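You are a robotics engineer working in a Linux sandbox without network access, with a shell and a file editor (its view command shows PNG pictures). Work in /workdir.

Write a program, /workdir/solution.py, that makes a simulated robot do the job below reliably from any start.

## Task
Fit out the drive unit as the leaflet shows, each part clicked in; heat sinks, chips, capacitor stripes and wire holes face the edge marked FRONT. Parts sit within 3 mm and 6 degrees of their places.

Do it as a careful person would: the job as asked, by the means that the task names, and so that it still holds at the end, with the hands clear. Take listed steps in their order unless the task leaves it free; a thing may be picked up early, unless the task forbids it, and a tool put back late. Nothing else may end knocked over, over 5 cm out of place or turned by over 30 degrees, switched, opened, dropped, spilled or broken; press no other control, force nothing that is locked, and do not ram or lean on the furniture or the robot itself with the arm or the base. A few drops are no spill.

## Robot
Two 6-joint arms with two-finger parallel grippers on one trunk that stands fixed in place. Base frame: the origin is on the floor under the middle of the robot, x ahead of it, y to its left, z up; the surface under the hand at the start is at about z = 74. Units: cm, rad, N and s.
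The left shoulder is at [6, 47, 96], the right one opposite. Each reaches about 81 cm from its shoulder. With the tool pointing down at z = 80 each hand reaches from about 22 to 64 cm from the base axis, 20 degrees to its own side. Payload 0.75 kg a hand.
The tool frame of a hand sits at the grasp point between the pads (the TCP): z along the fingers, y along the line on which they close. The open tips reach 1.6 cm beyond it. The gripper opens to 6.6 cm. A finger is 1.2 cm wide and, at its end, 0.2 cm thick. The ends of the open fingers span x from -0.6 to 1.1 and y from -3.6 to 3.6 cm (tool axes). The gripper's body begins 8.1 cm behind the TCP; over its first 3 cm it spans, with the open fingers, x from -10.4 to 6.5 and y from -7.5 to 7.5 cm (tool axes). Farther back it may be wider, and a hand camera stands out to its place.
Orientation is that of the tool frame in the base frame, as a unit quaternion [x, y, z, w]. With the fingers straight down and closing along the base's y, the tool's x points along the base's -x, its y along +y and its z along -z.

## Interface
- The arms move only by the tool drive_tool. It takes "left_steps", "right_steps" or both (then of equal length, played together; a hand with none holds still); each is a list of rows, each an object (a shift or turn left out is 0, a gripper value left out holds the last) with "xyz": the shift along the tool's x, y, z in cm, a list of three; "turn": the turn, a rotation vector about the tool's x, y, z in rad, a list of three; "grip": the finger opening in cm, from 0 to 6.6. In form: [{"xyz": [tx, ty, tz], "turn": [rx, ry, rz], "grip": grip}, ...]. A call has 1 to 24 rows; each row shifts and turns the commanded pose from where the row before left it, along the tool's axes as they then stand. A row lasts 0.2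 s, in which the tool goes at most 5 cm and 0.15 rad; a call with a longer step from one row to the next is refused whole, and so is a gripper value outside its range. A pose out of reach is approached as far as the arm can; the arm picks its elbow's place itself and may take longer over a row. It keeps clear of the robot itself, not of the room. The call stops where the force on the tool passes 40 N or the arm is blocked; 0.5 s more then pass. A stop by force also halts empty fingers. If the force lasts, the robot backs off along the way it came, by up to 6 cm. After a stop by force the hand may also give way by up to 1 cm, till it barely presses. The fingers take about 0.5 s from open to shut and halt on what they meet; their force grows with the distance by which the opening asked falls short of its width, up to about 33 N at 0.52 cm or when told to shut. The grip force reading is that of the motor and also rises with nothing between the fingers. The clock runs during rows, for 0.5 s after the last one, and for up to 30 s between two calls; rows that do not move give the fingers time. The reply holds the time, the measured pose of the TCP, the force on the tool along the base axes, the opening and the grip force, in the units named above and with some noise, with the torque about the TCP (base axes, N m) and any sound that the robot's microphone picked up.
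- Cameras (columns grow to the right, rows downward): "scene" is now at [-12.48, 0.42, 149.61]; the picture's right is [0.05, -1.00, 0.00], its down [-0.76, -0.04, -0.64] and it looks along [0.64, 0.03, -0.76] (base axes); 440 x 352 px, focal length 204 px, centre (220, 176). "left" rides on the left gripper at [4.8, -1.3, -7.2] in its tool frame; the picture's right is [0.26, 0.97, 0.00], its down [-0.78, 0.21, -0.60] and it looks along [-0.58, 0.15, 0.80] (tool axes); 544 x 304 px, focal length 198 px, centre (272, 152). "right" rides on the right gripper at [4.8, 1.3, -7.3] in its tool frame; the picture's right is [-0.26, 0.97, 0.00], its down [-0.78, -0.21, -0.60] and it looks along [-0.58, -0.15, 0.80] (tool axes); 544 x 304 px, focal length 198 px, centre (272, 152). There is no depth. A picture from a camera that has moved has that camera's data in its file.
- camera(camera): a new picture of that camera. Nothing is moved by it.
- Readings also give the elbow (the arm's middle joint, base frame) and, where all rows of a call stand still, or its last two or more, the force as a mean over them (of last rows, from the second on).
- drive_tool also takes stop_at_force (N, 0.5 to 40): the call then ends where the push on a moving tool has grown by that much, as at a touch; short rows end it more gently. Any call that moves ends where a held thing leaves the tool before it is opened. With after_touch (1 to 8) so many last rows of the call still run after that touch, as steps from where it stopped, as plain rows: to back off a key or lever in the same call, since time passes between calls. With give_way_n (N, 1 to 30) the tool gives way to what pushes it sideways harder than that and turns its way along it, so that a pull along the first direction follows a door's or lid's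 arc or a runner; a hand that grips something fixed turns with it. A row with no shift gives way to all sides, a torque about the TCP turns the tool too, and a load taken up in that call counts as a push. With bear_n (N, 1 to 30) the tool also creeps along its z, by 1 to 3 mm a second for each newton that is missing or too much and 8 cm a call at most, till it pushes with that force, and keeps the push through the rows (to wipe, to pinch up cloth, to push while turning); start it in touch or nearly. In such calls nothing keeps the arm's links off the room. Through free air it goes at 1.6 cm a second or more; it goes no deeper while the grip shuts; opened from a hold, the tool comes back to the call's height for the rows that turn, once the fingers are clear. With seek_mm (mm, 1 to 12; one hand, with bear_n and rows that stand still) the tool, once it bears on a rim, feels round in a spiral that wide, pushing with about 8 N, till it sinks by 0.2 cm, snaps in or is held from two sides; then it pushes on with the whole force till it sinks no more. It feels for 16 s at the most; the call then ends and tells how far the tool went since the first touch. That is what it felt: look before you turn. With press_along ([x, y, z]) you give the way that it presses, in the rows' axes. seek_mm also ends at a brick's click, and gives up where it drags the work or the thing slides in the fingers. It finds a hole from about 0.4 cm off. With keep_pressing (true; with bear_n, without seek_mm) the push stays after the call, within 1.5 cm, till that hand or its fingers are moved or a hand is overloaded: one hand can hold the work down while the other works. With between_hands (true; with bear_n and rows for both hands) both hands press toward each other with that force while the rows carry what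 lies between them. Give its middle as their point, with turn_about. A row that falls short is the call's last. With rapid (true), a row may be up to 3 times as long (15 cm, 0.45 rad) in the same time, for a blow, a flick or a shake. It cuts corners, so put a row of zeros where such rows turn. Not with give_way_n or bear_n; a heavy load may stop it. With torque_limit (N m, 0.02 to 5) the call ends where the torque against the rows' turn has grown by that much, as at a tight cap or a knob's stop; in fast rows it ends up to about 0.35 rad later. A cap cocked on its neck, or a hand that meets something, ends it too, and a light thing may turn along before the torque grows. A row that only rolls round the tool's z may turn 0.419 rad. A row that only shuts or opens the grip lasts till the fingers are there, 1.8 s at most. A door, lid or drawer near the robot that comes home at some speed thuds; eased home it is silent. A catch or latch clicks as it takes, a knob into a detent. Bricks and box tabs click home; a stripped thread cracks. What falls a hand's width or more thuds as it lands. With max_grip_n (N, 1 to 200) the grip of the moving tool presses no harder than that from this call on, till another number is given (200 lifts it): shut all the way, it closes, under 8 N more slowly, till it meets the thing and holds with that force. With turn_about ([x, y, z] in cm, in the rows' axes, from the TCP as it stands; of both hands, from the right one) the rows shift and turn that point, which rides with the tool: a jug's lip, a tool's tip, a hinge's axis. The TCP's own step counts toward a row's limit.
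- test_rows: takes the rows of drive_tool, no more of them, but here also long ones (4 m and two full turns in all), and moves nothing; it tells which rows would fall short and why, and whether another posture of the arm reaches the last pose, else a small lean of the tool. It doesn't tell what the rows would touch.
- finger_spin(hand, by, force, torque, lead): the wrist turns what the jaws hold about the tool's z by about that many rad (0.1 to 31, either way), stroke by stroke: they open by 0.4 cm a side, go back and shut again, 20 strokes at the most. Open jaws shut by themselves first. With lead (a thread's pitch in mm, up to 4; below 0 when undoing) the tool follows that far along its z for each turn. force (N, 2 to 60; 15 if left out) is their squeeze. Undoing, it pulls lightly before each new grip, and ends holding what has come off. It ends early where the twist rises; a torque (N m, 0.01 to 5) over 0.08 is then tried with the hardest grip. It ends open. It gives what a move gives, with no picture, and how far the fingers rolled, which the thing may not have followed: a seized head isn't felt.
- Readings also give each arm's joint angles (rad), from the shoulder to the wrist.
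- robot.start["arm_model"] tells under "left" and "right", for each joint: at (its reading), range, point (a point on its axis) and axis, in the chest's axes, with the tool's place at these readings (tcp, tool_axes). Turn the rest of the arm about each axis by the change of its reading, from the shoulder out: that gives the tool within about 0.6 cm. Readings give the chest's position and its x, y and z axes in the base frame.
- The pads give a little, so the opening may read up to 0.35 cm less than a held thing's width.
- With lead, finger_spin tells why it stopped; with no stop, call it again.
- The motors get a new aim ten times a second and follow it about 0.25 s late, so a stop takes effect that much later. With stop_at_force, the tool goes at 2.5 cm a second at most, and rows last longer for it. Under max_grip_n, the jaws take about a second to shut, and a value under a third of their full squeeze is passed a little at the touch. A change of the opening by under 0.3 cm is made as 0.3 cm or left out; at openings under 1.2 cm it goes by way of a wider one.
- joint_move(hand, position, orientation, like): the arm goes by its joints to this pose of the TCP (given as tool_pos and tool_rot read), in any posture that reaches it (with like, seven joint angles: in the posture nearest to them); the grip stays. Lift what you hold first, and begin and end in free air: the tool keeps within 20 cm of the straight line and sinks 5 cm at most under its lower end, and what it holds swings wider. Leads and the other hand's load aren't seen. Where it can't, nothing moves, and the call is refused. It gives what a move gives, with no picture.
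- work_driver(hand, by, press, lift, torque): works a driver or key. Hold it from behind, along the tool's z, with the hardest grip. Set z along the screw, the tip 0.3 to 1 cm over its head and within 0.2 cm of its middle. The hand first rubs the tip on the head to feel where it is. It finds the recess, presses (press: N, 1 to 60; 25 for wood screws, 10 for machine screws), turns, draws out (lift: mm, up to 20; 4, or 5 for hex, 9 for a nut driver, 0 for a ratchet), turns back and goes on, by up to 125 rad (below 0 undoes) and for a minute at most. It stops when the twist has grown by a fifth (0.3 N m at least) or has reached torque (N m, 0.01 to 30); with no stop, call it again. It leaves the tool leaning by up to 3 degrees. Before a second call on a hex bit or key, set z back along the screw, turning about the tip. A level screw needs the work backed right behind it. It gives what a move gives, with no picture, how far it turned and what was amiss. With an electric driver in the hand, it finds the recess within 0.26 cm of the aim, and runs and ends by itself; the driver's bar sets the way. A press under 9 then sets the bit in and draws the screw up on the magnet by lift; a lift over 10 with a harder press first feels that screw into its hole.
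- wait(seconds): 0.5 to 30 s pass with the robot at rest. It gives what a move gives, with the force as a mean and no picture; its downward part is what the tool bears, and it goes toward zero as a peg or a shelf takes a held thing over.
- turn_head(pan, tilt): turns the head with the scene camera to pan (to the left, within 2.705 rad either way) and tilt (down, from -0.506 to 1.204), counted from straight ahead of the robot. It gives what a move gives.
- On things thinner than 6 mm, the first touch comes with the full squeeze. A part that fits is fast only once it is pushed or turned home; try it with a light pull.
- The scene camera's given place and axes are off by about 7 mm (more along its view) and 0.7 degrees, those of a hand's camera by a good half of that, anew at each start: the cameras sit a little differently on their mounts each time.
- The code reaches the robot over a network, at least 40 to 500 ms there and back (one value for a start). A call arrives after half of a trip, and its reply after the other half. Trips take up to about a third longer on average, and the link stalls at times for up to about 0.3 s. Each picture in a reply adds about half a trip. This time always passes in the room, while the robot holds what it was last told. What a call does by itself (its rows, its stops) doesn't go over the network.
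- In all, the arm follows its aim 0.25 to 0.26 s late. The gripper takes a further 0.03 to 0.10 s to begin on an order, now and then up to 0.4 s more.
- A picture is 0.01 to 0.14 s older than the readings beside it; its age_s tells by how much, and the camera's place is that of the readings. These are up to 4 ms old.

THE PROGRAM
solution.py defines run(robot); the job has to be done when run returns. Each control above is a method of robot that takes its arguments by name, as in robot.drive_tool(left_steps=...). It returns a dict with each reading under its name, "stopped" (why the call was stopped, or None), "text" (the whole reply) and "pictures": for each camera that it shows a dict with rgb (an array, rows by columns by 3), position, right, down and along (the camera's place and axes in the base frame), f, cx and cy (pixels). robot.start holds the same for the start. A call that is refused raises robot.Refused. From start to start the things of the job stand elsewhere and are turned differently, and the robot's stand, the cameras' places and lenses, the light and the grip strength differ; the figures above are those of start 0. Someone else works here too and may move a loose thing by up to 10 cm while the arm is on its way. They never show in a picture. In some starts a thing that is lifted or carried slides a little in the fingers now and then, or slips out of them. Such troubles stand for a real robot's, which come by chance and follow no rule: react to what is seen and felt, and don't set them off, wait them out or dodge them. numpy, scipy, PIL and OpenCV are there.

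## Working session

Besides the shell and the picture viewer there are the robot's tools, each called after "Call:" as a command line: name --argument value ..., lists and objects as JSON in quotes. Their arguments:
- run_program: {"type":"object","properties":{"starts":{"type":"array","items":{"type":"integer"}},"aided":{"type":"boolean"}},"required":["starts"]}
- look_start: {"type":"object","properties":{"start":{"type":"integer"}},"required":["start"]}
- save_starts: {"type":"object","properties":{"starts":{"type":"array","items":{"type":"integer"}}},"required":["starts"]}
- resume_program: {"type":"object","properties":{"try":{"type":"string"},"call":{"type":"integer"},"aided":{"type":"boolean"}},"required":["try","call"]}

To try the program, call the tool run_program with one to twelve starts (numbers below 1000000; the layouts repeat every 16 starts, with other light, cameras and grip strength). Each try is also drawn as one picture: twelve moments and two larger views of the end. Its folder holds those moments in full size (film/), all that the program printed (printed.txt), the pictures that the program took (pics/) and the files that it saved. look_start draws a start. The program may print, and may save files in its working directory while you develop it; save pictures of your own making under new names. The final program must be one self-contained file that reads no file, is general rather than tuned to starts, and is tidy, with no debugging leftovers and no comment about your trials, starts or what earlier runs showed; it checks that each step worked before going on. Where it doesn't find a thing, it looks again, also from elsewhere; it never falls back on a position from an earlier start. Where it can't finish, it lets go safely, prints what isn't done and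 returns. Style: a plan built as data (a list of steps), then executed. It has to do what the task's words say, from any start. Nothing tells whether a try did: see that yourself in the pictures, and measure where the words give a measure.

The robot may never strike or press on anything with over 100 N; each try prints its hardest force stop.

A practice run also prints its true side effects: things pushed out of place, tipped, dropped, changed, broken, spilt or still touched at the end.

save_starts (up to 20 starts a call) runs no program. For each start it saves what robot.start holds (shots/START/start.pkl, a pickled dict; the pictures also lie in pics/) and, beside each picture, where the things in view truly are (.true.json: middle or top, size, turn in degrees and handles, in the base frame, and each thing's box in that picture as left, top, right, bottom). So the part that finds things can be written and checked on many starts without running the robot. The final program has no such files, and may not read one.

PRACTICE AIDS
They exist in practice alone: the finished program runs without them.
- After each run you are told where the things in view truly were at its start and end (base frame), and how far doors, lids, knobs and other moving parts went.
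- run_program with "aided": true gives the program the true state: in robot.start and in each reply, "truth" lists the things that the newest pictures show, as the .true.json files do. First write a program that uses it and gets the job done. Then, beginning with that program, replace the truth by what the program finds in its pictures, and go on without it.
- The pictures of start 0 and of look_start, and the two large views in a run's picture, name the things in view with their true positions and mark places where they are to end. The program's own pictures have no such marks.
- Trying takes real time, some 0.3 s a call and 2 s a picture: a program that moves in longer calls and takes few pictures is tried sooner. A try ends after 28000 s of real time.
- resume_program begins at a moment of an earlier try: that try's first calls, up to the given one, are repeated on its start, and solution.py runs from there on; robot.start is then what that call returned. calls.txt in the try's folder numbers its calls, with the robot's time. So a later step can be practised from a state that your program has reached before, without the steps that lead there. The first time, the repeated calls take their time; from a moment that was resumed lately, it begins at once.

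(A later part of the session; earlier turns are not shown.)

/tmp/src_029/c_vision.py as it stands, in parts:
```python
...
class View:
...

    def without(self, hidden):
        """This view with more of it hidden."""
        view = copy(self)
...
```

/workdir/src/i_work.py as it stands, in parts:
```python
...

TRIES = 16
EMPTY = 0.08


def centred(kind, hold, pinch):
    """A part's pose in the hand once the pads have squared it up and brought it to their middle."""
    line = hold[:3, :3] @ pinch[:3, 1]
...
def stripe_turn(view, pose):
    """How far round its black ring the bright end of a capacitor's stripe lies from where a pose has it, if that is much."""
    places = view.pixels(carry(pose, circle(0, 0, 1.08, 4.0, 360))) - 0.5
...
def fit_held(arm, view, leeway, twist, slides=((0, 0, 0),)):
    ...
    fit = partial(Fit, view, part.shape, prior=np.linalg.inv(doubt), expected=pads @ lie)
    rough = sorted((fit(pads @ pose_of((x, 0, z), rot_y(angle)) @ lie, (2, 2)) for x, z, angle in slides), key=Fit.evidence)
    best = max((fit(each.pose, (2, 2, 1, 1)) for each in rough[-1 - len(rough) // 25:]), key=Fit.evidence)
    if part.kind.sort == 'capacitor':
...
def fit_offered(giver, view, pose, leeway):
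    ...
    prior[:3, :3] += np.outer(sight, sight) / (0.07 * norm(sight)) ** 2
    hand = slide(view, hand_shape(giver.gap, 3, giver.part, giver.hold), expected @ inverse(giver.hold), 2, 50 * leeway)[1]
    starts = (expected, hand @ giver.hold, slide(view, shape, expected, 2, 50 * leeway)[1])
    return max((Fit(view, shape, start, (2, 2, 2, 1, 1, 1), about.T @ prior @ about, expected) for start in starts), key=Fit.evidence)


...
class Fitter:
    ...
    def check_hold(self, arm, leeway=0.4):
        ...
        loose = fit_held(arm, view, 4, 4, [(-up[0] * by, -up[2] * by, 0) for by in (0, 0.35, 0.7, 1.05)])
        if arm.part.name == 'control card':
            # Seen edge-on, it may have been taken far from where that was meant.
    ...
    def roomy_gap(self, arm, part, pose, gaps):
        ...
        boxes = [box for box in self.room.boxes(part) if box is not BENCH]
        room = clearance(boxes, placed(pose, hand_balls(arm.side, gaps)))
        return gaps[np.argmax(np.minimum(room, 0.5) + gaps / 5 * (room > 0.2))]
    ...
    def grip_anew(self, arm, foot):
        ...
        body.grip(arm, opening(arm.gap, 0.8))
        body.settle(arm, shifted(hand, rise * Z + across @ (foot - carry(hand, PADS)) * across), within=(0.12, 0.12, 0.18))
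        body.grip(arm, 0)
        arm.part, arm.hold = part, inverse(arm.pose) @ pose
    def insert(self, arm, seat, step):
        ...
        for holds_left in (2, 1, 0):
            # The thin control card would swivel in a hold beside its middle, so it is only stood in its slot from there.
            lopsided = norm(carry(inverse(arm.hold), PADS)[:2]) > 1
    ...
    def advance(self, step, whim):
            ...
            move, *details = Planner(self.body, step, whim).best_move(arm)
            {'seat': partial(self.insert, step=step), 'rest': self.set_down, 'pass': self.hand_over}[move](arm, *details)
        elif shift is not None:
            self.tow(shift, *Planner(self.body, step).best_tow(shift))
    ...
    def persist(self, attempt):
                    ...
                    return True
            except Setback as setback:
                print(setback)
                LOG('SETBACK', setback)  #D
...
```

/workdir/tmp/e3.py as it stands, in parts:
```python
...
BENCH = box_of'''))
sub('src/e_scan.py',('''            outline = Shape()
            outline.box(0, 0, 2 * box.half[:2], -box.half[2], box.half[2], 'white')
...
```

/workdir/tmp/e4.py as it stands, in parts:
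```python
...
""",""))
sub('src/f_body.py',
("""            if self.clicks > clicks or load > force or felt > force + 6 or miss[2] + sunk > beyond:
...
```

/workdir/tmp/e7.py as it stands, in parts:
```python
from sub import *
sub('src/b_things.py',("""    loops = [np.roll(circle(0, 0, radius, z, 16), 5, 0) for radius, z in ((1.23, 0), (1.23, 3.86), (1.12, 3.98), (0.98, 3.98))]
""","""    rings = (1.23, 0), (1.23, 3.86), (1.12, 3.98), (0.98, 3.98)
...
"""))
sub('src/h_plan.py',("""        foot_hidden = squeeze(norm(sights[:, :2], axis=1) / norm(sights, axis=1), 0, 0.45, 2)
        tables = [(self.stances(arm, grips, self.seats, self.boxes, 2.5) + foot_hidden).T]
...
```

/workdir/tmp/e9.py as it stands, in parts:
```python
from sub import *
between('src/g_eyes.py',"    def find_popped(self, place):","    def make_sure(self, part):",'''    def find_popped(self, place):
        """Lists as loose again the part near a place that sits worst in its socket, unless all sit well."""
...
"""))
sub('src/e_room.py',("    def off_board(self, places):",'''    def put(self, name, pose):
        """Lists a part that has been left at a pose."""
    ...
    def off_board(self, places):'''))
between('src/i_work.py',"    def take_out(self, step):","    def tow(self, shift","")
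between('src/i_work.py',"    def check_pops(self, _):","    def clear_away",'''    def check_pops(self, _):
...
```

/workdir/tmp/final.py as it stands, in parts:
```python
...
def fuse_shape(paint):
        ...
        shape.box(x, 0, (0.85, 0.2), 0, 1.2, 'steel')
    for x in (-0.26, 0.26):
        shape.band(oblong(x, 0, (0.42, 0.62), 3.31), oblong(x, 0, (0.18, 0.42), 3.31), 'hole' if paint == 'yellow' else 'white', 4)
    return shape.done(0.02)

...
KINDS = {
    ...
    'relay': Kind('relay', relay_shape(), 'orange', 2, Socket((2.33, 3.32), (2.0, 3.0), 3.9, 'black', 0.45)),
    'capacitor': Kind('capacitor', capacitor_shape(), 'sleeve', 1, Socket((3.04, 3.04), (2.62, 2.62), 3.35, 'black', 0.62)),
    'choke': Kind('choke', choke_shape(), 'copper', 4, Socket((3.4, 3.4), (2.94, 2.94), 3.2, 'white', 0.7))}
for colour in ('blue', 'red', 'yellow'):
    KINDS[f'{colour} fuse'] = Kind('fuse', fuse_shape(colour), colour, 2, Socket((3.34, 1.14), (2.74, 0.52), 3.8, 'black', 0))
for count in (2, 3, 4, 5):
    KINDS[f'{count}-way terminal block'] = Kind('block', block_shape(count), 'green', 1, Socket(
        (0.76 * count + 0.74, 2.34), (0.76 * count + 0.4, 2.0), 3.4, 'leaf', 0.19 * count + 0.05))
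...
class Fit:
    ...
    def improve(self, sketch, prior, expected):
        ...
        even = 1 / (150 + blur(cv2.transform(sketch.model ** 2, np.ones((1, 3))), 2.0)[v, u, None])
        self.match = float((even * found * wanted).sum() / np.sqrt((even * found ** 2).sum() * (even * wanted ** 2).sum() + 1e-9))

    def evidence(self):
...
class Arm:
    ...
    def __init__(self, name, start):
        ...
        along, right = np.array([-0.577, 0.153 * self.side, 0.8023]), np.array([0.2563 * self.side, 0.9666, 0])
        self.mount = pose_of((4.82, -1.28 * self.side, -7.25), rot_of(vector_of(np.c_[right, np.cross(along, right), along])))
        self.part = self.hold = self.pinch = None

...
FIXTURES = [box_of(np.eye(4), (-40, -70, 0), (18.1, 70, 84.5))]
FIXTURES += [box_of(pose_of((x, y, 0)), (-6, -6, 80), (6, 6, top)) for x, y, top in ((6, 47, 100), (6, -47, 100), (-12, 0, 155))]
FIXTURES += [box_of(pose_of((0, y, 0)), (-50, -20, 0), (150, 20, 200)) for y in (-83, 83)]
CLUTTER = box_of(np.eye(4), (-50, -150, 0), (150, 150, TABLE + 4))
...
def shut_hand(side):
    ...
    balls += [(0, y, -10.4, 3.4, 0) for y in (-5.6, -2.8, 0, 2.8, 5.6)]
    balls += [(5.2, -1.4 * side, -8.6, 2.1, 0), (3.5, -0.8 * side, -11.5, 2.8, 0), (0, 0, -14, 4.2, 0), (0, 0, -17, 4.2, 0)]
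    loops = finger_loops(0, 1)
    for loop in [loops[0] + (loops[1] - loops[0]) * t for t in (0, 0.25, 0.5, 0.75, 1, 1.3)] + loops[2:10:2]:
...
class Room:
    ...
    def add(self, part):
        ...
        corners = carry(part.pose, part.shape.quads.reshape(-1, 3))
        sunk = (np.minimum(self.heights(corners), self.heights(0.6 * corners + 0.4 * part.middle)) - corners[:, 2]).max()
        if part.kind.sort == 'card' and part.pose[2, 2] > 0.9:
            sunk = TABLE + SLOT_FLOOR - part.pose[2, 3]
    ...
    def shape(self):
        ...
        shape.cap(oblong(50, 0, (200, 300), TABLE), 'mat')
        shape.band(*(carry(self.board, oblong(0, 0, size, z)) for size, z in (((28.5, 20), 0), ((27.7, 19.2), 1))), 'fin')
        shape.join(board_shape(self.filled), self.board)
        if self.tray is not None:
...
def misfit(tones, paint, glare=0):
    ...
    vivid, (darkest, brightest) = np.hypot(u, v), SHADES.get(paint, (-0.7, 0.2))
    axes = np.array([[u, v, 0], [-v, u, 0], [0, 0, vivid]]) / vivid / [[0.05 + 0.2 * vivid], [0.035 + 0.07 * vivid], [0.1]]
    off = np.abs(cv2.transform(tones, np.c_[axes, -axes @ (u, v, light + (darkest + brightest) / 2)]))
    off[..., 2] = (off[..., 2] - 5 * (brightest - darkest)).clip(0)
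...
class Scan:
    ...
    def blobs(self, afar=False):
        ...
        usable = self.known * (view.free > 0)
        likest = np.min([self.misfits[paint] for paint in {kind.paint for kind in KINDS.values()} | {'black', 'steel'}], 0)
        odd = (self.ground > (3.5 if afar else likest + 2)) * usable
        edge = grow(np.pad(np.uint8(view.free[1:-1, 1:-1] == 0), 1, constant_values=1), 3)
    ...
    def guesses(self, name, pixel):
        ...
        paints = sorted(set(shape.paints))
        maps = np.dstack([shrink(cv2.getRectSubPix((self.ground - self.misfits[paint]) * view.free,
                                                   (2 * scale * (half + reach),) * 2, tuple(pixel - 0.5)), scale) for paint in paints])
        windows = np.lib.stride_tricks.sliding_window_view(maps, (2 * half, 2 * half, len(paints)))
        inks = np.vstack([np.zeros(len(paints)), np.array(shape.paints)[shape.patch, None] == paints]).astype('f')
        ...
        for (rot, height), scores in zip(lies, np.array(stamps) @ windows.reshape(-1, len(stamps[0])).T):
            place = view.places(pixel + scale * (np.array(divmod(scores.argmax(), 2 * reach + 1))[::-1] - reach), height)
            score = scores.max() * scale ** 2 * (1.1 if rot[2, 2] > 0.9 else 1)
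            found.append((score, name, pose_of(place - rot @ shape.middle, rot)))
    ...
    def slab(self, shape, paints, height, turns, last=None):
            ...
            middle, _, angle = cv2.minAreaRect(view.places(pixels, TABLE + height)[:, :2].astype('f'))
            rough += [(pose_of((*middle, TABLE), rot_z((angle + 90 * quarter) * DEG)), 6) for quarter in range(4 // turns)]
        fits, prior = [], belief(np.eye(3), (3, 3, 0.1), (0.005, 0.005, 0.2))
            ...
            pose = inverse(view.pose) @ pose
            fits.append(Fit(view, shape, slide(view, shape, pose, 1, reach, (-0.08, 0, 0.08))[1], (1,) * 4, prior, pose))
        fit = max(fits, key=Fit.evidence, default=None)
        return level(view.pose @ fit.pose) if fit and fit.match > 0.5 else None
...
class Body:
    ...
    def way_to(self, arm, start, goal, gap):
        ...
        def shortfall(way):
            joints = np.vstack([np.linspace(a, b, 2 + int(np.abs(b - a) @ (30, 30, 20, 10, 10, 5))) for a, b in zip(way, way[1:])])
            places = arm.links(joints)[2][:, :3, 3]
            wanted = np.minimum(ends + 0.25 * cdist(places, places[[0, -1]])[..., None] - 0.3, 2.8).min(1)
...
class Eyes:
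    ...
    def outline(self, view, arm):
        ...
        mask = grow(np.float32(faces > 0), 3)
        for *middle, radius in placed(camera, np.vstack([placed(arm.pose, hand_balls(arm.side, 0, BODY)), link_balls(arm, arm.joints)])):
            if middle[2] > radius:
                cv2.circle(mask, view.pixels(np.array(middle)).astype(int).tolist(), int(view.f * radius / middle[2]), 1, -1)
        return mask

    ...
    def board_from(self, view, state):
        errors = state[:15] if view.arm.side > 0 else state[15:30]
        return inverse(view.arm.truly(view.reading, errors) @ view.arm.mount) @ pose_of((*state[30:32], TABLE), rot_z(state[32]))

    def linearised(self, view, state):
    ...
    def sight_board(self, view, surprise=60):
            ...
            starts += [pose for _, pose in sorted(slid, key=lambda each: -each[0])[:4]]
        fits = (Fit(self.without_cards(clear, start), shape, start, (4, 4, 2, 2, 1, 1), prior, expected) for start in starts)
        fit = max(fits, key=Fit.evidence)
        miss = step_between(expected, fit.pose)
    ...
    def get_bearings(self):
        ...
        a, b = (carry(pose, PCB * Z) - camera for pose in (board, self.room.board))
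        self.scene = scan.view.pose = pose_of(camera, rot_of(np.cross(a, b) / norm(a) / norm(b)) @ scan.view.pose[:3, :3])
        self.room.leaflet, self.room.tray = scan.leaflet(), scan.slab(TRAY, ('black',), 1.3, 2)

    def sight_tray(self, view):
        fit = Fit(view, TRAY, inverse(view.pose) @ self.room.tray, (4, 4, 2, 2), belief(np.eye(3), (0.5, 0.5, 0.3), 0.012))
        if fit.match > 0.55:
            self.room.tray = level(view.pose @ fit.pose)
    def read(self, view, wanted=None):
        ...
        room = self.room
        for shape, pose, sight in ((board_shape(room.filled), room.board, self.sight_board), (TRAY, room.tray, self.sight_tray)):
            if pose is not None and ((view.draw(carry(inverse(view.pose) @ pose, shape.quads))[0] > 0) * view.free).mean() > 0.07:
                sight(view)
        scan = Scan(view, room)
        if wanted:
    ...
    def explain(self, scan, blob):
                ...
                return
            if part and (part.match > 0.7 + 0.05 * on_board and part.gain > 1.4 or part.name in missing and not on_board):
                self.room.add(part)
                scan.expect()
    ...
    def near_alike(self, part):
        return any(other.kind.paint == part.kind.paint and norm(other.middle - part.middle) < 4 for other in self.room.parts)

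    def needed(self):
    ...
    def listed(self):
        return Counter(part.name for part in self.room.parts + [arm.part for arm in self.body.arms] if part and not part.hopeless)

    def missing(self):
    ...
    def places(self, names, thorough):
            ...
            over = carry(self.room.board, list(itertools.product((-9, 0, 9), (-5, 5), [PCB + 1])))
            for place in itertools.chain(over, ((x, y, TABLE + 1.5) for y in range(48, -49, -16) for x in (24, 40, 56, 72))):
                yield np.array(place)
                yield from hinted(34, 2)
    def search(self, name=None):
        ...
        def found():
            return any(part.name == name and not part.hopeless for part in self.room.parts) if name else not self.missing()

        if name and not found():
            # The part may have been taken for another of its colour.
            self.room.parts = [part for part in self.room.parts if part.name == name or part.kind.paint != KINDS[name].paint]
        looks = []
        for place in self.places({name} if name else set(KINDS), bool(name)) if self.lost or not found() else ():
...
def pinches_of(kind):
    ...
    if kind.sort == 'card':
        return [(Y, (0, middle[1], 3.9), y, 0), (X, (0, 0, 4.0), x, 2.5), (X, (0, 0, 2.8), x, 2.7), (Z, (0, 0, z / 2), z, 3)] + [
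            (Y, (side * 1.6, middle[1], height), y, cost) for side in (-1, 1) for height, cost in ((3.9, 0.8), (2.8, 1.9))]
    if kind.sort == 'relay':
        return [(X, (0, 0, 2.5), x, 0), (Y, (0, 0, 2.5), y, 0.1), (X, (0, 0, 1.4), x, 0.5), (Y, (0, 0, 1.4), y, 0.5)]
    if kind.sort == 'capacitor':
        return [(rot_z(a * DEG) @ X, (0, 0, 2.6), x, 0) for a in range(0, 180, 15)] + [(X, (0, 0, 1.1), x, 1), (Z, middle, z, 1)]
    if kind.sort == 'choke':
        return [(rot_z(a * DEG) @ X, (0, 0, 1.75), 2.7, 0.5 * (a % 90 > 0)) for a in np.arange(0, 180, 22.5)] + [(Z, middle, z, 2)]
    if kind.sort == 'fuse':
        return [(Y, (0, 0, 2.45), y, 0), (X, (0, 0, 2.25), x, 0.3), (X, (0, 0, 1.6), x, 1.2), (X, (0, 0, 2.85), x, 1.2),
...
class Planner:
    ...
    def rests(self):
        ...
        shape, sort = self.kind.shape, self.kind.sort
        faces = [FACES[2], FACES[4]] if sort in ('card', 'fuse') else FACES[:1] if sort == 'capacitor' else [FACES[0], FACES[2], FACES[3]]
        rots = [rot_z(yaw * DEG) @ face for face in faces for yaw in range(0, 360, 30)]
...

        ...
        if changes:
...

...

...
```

```bash
cd /workdir && cp -r src /tmp/src_pre_tidy && PYTHONPATH=tmp python3 - <<'EOF'
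from sub import *
sub('src/b_things.py',
("""    for x in (-0.26, 0.26):
        shape.band(oblong(x, 0, (0.42, 0.62), 3.31), oblong(x, 0, (0.18, 0.42), 3.31), 'hole' if paint == 'yellow' else 'white', 4)
""","""    ink = 'hole' if paint == 'yellow' else 'white'
    for x in (-0.26, 0.26):
        shape.band(oblong(x, 0, (0.42, 0.62), 3.31), oblong(x, 0, (0.18, 0.42), 3.31), ink, 4)
"""),
("""    'capacitor': Kind('capacitor', capacitor_shape(), 'sleeve', 1, Socket((3.04, 3.04), (2.62, 2.62), 3.35, 'black', 0.62)),
""","""    'capacitor': Kind(
        'capacitor', capacitor_shape(), 'sleeve', 1, Socket((3.04, 3.04), (2.62, 2.62), 3.35, 'black', 0.62)),
"""),
("""Kind('fuse', fuse_shape(colour), colour, 2, Socket((3.34, 1.14), (2.74, 0.52), 3.8, 'black', 0))
""","""Kind('fuse', fuse_shape(colour), colour, 2, Socket(
        (3.34, 1.14), (2.74, 0.52), 3.8, 'black', 0))
"""))
sub('src/c_vision.py',
("""        self.match = float((even * found * wanted).sum() / np.sqrt((even * found ** 2).sum() * (even * wanted ** 2).sum() + 1e-9))
""","""        strength = np.sqrt((even * found ** 2).sum() * (even * wanted ** 2).sum() + 1e-9)
        self.match = float((even * found * wanted).sum() / strength)
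"""))
sub('src/d_arm.py',
("""        self.mount = pose_of((4.82, -1.28 * self.side, -7.25), rot_of(vector_of(np.c_[right, np.cross(along, right), along])))
""","""        axes = np.c_[right, np.cross(along, right), along]
        self.mount = pose_of((4.82, -1.28 * self.side, -7.25), rot_of(vector_of(axes)))
"""))
sub('src/e_room.py',
("""(6, 6, top)) for x, y, top in ((6, 47, 100)""","""(6, 6, top))
             for x, y, top in ((6, 47, 100)"""),
("""(3.5, -0.8 * side, -11.5, 2.8, 0), (0, 0, -14, 4.2, 0), (0, 0, -17, 4.2, 0)]
""","""(3.5, -0.8 * side, -11.5, 2.8, 0)]
    balls += [(0, 0, z, 4.2, 0) for z in (-14, -17)]
"""),
("""        sunk = (np.minimum(self.heights(corners), self.heights(0.6 * corners + 0.4 * part.middle)) - corners[:, 2]).max()
""","""        floors = np.minimum(self.heights(corners), self.heights(0.6 * corners + 0.4 * part.middle))
        sunk = (floors - corners[:, 2]).max()
"""),
("""        shape.band(*(carry(self.board, oblong(0, 0, size, z)) for size, z in (((28.5, 20), 0), ((27.7, 19.2), 1))), 'fin')
""","""        shape.band(*carry(self.board, [oblong(0, 0, (28.5, 20), 0), oblong(0, 0, (27.7, 19.2), 1)]), 'fin')
"""))
sub('src/e_scan.py',
("""    axes = np.array([[u, v, 0], [-v, u, 0], [0, 0, vivid]]) / vivid / [[0.05 + 0.2 * vivid], [0.035 + 0.07 * vivid], [0.1]]
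""","""    spreads = [[0.05 + 0.2 * vivid], [0.035 + 0.07 * vivid], [0.1]]
    axes = np.array([[u, v, 0], [-v, u, 0], [0, 0, vivid]]) / vivid / spreads
"""),
("""        likest = np.min([self.misfits[paint] for paint in {kind.paint for kind in KINDS.values()} | {'black', 'steel'}], 0)
""","""        paints = {kind.paint for kind in KINDS.values()} | {'black', 'steel'}
        likest = np.min([self.misfits[paint] for paint in paints], 0)
"""),
("""        maps = np.dstack([shrink(cv2.getRectSubPix((self.ground - self.misfits[paint]) * view.free,
                                                   (2 * scale * (half + reach),) * 2, tuple(pixel - 0.5)), scale) for paint in paints])
""","""        cut = partial(cv2.getRectSubPix, patchSize=(2 * scale * (half + reach),) * 2, center=tuple(pixel - 0.5))
        maps = np.dstack([shrink(cut((self.ground - self.misfits[paint]) * view.free), scale) for paint in paints])
"""),
("""            place = view.places(pixel + scale * (np.array(divmod(scores.argmax(), 2 * reach + 1))[::-1] - reach), height)
""","""            offset = np.array(divmod(scores.argmax(), 2 * reach + 1))[::-1] - reach
            place = view.places(pixel + scale * offset, height)
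"""),
("""rot_z((angle + 90 * quarter) * DEG)), 6) for quarter in range(4 // turns)]""","""rot_z((angle + 90 * i) * DEG)), 6) for i in range(4 // turns)]"""),
("""            fits.append(Fit(view, shape, slide(view, shape, pose, 1, reach, (-0.08, 0, 0.08))[1], (1,) * 4, prior, pose))
""","""            start = slide(view, shape, pose, 1, reach, (-0.08, 0, 0.08))[1]
            fits.append(Fit(view, shape, start, (1,) * 4, prior, pose))
"""))
sub('src/f_body.py',
("""(30, 30, 20, 10, 10, 5))) for a, b in zip(way, way[1:])])""","""(30, 30, 20, 10, 10, 5)))
                                for a, b in zip(way, way[1:])])"""))
sub('src/g_eyes.py',
("""        for *middle, radius in placed(camera, np.vstack([placed(arm.pose, hand_balls(arm.side, 0, BODY)), link_balls(arm, arm.joints)])):
""","""        balls = np.vstack([placed(arm.pose, hand_balls(arm.side, 0, BODY)), link_balls(arm, arm.joints)])
        for *middle, radius in placed(camera, balls):
"""),
("""                cv2.circle(mask, view.pixels(np.array(middle)).astype(int).tolist(), int(view.f * radius / middle[2]), 1, -1)
""","""                pixel = view.pixels(np.array(middle)).astype(int).tolist()
                cv2.circle(mask, pixel, int(view.f * radius / middle[2]), 1, -1)
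"""),
("""        return inverse(view.arm.truly(view.reading, errors) @ view.arm.mount) @ pose_of((*state[30:32], TABLE), rot_z(state[32]))
""","""        camera = view.arm.truly(view.reading, errors) @ view.arm.mount
        return inverse(camera) @ pose_of((*state[30:32], TABLE), rot_z(state[32]))
"""),
("""(4, 4, 2, 2, 1, 1), prior, expected) for start in starts)""","""(4, 4, 2, 2, 1, 1), prior, expected)
                for start in starts)"""),
("""        self.scene = scan.view.pose = pose_of(camera, rot_of(np.cross(a, b) / norm(a) / norm(b)) @ scan.view.pose[:3, :3])
""","""        correction = rot_of(np.cross(a, b) / norm(a) / norm(b))
        self.scene = scan.view.pose = pose_of(camera, correction @ scan.view.pose[:3, :3])
"""),
("""        fit = Fit(view, TRAY, inverse(view.pose) @ self.room.tray, (4, 4, 2, 2), belief(np.eye(3), (0.5, 0.5, 0.3), 0.012))
""","""        prior = belief(np.eye(3), (0.5, 0.5, 0.3), 0.012)
        fit = Fit(view, TRAY, inverse(view.pose) @ self.room.tray, (4, 4, 2, 2), prior)
"""),
("""        for shape, pose, sight in ((board_shape(room.filled), room.board, self.sight_board), (TRAY, room.tray, self.sight_tray)):
            if pose is not None and ((view.draw(carry(inverse(view.pose) @ pose, shape.quads))[0] > 0) * view.free).mean() > 0.07:
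                sight(view)
""","""        if view.share_of(board_shape(room.filled), room.board) > 0.07:
            self.sight_board(view)
        if room.tray is not None and view.share_of(TRAY, room.tray) > 0.07:
            self.sight_tray(view)
"""),
("""            if part and (part.match > 0.7 + 0.05 * on_board and part.gain > 1.4 or part.name in missing and not on_board):
""","""            plain = part and part.match > 0.7 + 0.05 * on_board and part.gain > 1.4
            if plain or part and part.name in missing and not on_board:
"""),
("""norm(other.middle - part.middle) < 4 for other in self.room.parts)""","""norm(other.middle - part.middle) < 4
                   for other in self.room.parts)"""),
("""        return Counter(part.name for part in self.room.parts + [arm.part for arm in self.body.arms] if part and not part.hopeless)
""","""        parts = self.room.parts + [arm.part for arm in self.body.arms if arm.part]
        return Counter(part.name for part in parts if not part.hopeless)
"""),
("""            for place in itertools.chain(over, ((x, y, TABLE + 1.5) for y in range(48, -49, -16) for x in (24, 40, 56, 72))):
""","""            around = [(x, y, TABLE + 1.5) for y in range(48, -49, -16) for x in (24, 40, 56, 72)]
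            for place in itertools.chain(over, around):
"""),
("""            return any(part.name == name and not part.hopeless for part in self.room.parts) if name else not self.missing()
""","""            within_reach = {part.name for part in self.room.parts if not part.hopeless}
            return name in within_reach if name else not self.missing()
"""),
("""            self.room.parts = [part for part in self.room.parts if part.name == name or part.kind.paint != KINDS[name].paint]
""","""            paint = KINDS[name].paint
            self.room.parts = [part for part in self.room.parts if part.name == name or part.kind.paint != paint]
"""))
sub('src/h_plan.py',
("""        return [(Y, (0, middle[1], 3.9), y, 0), (X, (0, 0, 4.0), x, 2.5), (X, (0, 0, 2.8), x, 2.7), (Z, (0, 0, z / 2), z, 3)] + [
            (Y, (side * 1.6, middle[1], height), y, cost) for side in (-1, 1) for height, cost in ((3.9, 0.8), (2.8, 1.9))]
""","""        edges = [(X, (0, 0, 4.0), x, 2.5), (X, (0, 0, 2.8), x, 2.7), (Z, (0, 0, z / 2), z, 3)]
        ends = [(Y, (side * 1.6, middle[1], height), y, cost)
                for side in (-1, 1) for height, cost in ((3.9, 0.8), (2.8, 1.9))]
        return [(Y, (0, middle[1], 3.9), y, 0)] + edges + ends
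"""),
("""        return [(rot_z(a * DEG) @ X, (0, 0, 2.6), x, 0) for a in range(0, 180, 15)] + [(X, (0, 0, 1.1), x, 1), (Z, middle, z, 1)]
""","""        around = [(rot_z(a * DEG) @ X, (0, 0, 2.6), x, 0) for a in range(0, 180, 15)]
        return around + [(X, (0, 0, 1.1), x, 1), (Z, middle, z, 1)]
"""),
("""        return [(rot_z(a * DEG) @ X, (0, 0, 1.75), 2.7, 0.5 * (a % 90 > 0)) for a in np.arange(0, 180, 22.5)] + [(Z, middle, z, 2)]
""","""        around = [(rot_z(a * DEG) @ X, (0, 0, 1.75), 2.7, 0.5 * (a % 90 > 0)) for a in np.arange(0, 180, 22.5)]
        return around + [(Z, middle, z, 2)]
"""),
("""        faces = [FACES[2], FACES[4]] if sort in ('card', 'fuse') else FACES[:1] if sort == 'capacitor' else [FACES[0], FACES[2], FACES[3]]
        rots = [rot_z(yaw * DEG) @ face for face in faces for yaw in range(0, 360, 30)]
        return np.array([pose_of((*spot[:2], TABLE - ((shape.quads - shape.middle) @ rot[2]).min()) - rot @ shape.middle, rot)
                         for spot in grid[spots] for rot in rots])
""","""        faces = (2, 4) if sort in ('card', 'fuse') else (0,) if sort == 'capacitor' else (0, 2, 3)
        rots = [rot_z(yaw * DEG) @ FACES[face] for face in faces for yaw in range(0, 360, 30)]
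        heights = [TABLE - ((shape.quads - shape.middle) @ rot[2]).min() for rot in rots]
        return np.array([pose_of((*spot[:2], height) - rot @ shape.middle, rot)
                         for spot in grid[spots] for rot, height in zip(rots, heights)])
"""),
("""-0.03, 0.2, 1) + squeeze(-np.ptp""","""-0.03, 0.2, 1)
                       + squeeze(-np.ptp"""),
("""self.finishing(hand, changes - 1)).min(1) for hand in self.body.arms], 0)""","""self.finishing(hand, changes - 1)).min(1)
                            for hand in self.body.arms], 0)"""),
("""        things = [box for part in room.parts for box in boxes_of(part.kind, part.pose) if room.off_board(part.middle) > 0]
""","""        beside = [part for part in room.parts if room.off_board(part.middle) > 0]
        things = [box for part in beside for box in boxes_of(part.kind, part.pose)]
"""),
("""[rot_z(angle * DEG) @ X * share * MOST_TOW - towed for angle in range(0, 360, 10) for share""","""[rot_z(a * DEG) @ X * share * MOST_TOW - towed for a in range(0, 360, 10) for share"""),
("""        costs = np.array([self.stances(arm, grips, self.room.board[None], self.boxes, 2.5)[0] for arm in self.body.arms])
""","""        costs = np.vstack([self.stances(arm, grips, self.room.board[None], self.boxes, 2.5) for arm in self.body.arms])
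"""),
("""        poses = poses_of(chance.uniform((26, -24, 81), (50, 24, 96), (count, 3)), Rotation.from_quat(chance.normal(size=(count, 4))).as_matrix())
""","""        boxes, places = self.boxes + [CLUTTER], chance.uniform((26, -24, 81), (50, 24, 96), (count, 3))
        poses = poses_of(places, Rotation.from_quat(chance.normal(size=(count, 4))).as_matrix())
"""),
("""            for arm, grip, back in ((giver, given, 0), (taker, taken, 0), (giver, given, BACK_OFF), (taker, taken, BACK_OFF)):
""","""            for back, (arm, grip) in itertools.product((0, BACK_OFF), ((giver, given), (taker, taken))):
"""),
("clearance(self.boxes + [CLUTTER], ","clearance(boxes, "),
("""            poses = (best @ poses_of(3 * nudges[..., :3], Rotation.from_rotvec(0.2 * nudges[:, 0, 3:]).as_matrix()[:, None])).reshape(-1, 4, 4)
""","""            rots = Rotation.from_rotvec(0.2 * nudges[:, 0, 3:]).as_matrix()
            poses = (best @ poses_of(3 * nudges[..., :3], rots[:, None])).reshape(-1, 4, 4)
"""))
sub('src/i_work.py',
('''"""How far round its black ring the bright end of a capacitor's stripe lies from where a pose has it, if that is much."""''',
 '''"""How far round its black ring the end of a capacitor's stripe lies from where a pose has it, if that is much."""'''),
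("""    rough = sorted((fit(pads @ pose_of((x, 0, z), rot_y(angle)) @ lie, (2, 2)) for x, z, angle in slides), key=Fit.evidence)
""","""    starts = [pads @ pose_of((x, 0, z), rot_y(angle)) @ lie for x, z, angle in slides]
    rough = sorted((fit(start, (2, 2)) for start in starts), key=Fit.evidence)
"""),
("""    hand = slide(view, hand_shape(giver.gap, 3, giver.part, giver.hold), expected @ inverse(giver.hold), 2, 50 * leeway)[1]
""","""    holding = hand_shape(giver.gap, 3, giver.part, giver.hold)
    hand = slide(view, holding, expected @ inverse(giver.hold), 2, 50 * leeway)[1]
"""),
("""    return max((Fit(view, shape, start, (2, 2, 2, 1, 1, 1), about.T @ prior @ about, expected) for start in starts), key=Fit.evidence)
""","""    fits = (Fit(view, shape, start, (2, 2, 2, 1, 1, 1), about.T @ prior @ about, expected) for start in starts)
    return max(fits, key=Fit.evidence)
"""),
("""        body.settle(arm, shifted(hand, rise * Z + across @ (foot - carry(hand, PADS)) * across), within=(0.12, 0.12, 0.18))
""","""        shift = rise * Z + across @ (foot - carry(hand, PADS)) * across
        body.settle(arm, shifted(hand, shift), within=(0.12, 0.12, 0.18))
"""),
("# The thin control card would swivel in a hold beside its middle, so it is only stood in its slot from there.",
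 "# The thin control card would swivel in a hold beside its middle, so that only stands it in its slot."),
("""            {'seat': partial(self.insert, step=step), 'rest': self.set_down, 'pass': self.hand_over}[move](arm, *details)
""","""            moves = {'seat': partial(self.insert, step=step), 'rest': self.set_down, 'pass': self.hand_over}
            moves[move](arm, *details)
"""))
EOF
cat src/[a-y]_*.py | grep -v '#D$' > tmp/final.py; python3 -m py_compile tmp/final.py; awk 'length>120' tmp/final.py; python3 tmp/unused.py; cat tmp/replay.py; cat tmp/a5.py; diff /tmp/src_029/b_things.py /tmp/src_pre_tidy/b_things.py
```

```text
undefined set()
class Done(BaseException):pass
class Fake:
    class Refused(Exception):pass
    def __init__(s,p):s.R=load(p);s.start=s.R[0][2];s.i=0
    def __getattr__(s,name):
        def call(**k):
            s.i+=1
            if s.i>=len(s.R) or s.R[s.i][0]!=name:raise Done(s.i)
            return s.R[s.i][2]
        return call
exec(open('/workdir/tmp/lib.py').read());exec(open('/workdir/tmp/replay.py').read())
os.makedirs('/tmp/rp'+sys.argv[1],exist_ok=True);os.chdir('/tmp/rp'+sys.argv[1]);H=[]
old=Fitter.check_hold
def ch(self,arm,spread=1.):
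    d=dict(n=REC.n+1,name=arm.part.name,mount=arm.mount,hold=arm.hold,pose=arm.pose,gap=arm.gap,spread=spread,side=arm.side)
    v=old(self,arm,spread);d.update(view={k:x for k,x in v.__dict__.items() if k not in('arm','im')},truth=REC.truth,after=arm.hold);H.append(d);return v
Fitter.check_hold=ch;SAVE=lambda *a:None
try:run(Fake(sys.argv[1]))
except Done as e:print('diverged',e)
pickle.dump(H,open(f'/workdir/runs/{sys.argv[1]}/holds.pkl','wb'));print(len(H))
14,15c14,15
<         shape.box(-1.25, -0.26, (2.05, 0.28), 2.25, 4.3, 'black')
<         shape.box(1.5, -0.26, (1.9, 0.28), 3.3, 4.3, 'black')
---
>         shape.box(-1.19, -0.27, (1.98, 0.3), 2.25, 4.38, 'black')
>         shape.box(1.48, -0.27, (1.9, 0.3), 3.3, 4.38, 'black')
```

```bash
cd /workdir && grep -n "def share_of" src/c_vision.py || PYTHONPATH=tmp python3 - <<'EOF'
from sub import *
sub('src/c_vision.py',
("""    def without(self, hidden):
""",'''    def share_of(self, shape, pose):
        """How much of the picture shows a shape that stands at a pose."""
        return ((self.draw(carry(inverse(self.pose) @ pose, shape.quads))[0] > 0) * self.free).mean()

    def without(self, hidden):
'''))
EOF
cat > tmp/same.py <<'EOF'
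# replays a recorded run 029 with the present sources (minus the two intended changes) and compares every call
import os,sys,glob;os.environ["OMP_NUM_THREADS"]=os.environ["OPENBLAS_NUM_THREADS"]="1"
S=''.join(open(f).read() for f in sorted(glob.glob('/workdir/src/[a-y]_*.py')))
if sys.argv[1].startswith('029'):
    S=S.replace("-1.19, -0.27, (1.98, 0.3), 2.25, 4.38","-1.25, -0.26, (2.05, 0.28), 2.25, 4.3").replace("1.48, -0.27, (1.9, 0.3), 3.3, 4.38","1.5, -0.26, (1.9, 0.28), 3.3, 4.3").replace("if arm.part.name == 'control card':","if False:")
exec(S+open('/workdir/tmp/dev.py').read())
def load(p):
    f=open(f'/workdir/runs/{p}/rec.pkl','rb');o=[]
    while True:
        try:o.append(pickle.load(f))
        except (EOFError,pickle.UnpicklingError):return o
class Done(BaseException):pass
def flat(k):return np.array([float(x) for x in re.findall(r'-?\d+\.?\d*(?:e-?\d+)?',repr(k))])
class Fake:
    class Refused(Exception):pass
    def __init__(s,p):s.R=load(p);s.start=s.R[0][2];s.i=0;s.worst=0
    def __getattr__(s,name):
        def call(**k):
            s.i+=1
            if s.i>=len(s.R) or s.R[s.i][0]!=name or len(flat(k))!=len(flat(s.R[s.i][1])):raise Done(s.i)
            s.worst=max(s.worst,np.abs(flat(k)-flat(s.R[s.i][1])).max(initial=0))
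            return s.R[s.i][2]
        return call
os.makedirs('/tmp/rp'+sys.argv[1],exist_ok=True);os.chdir('/tmp/rp'+sys.argv[1]);SAVE=SNAP=lambda *a:None
F=Fake(sys.argv[1])
try:run(F)
except Done as e:print('diverged',e)
print(sys.argv[1],F.i,len(F.R)-1,F.worst);os.remove('rec.pkl')
EOF
(timeout 560 python3 tmp/same.py 029_start118 & timeout 560 python3 tmp/same.py 029_start121; wait); df -h /workdir /tmp | tail -2
```

```text
All parts are clicked in.
029_start121 795 795 0
All parts are clicked in.
029_start118 1068 1068 0
/dev/vda        252G   18G   65G  22% /
/dev/vda        252G   18G   65G  22% /
```

```bash
cd /workdir && PYTHONPATH=tmp python3 - <<'EOF'
from sub import *
sub('src/i_work.py',
("""TRIES = 16
EMPTY = 0.08
""","""TRIES = 16
# Fingers that shut to less than this hold nothing.
EMPTY = 0.08
# A picture or a pose that the sums can't cope with is a setback too.
MISHAPS = (Setback, ValueError, IndexError, cv2.error)
"""),
("            except Setback as setback:\n","            except MISHAPS as setback:\n"))
EOF
sh tmp/final.sh; python3 tmp/unused.py; md5sum solution.py; grep -n "#" solution.py | grep -v -e "-------" | cut -c1-150; rm -rf /tmp/src_030; cp -r src /tmp/src_030; cp solution.py /tmp/final_030.py
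```

```text
undefined set()
76ba6a63599d421b166e2bcef6cdf19c  solution.py
212:    # The first two faces are the stripe.
334:# The leaflet's steps. Places are in the board's frame: x to the right seen from FRONT, y to the back.
630:# Waist, upper arm from the vertical, elbow bend, forearm roll, wrist pitch, wrist spin.
633:# How far each joint trails its command.
635:# In N cm for each rad.
637:# Spreads of an arm's errors: six joint zeros, the place of its base, the seat of its gripper.
787:# The stand with the margin that the robot keeps from it, its posts, and the limits of the bench to both sides.
895:        # Tool poses at which something has gone wrong in the present step.
977:# How much darker and brighter than its paint a surface may look, as logarithms.
1257:                # A stop makes the commanded pose known again.
1436:# How far a hand's true pose strays from its calibrated one.
1734:            # The part may have been taken for another of its colour.
1784:# Tool poses in a part's frame, the widths that the fingers meet and what speaks against each grip.
1786:# The skew is the turn that the shutting fingers give the part.
1790:# A board with a socket beyond the easy reach of both arms is drawn nearer, by so much at most.
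2100:# Fingers that shut to less than this hold nothing.
2102:# A picture or a pose that the sums can't cope with is a setback too.
2216:            # Seen edge-on, it may have been taken far from where that was meant.
2270:            # Beside a flat part the fingertips feel for the ground.
2338:        # The camera judges worst how far the part lies along the pads, so later presses try to both sides.
2341:        # A capacitor that is pushed hard on to the rim swivels in the fingers.
2345:            # The thin control card would swivel in a hold beside its middle, so that only stands it in its slot.
```

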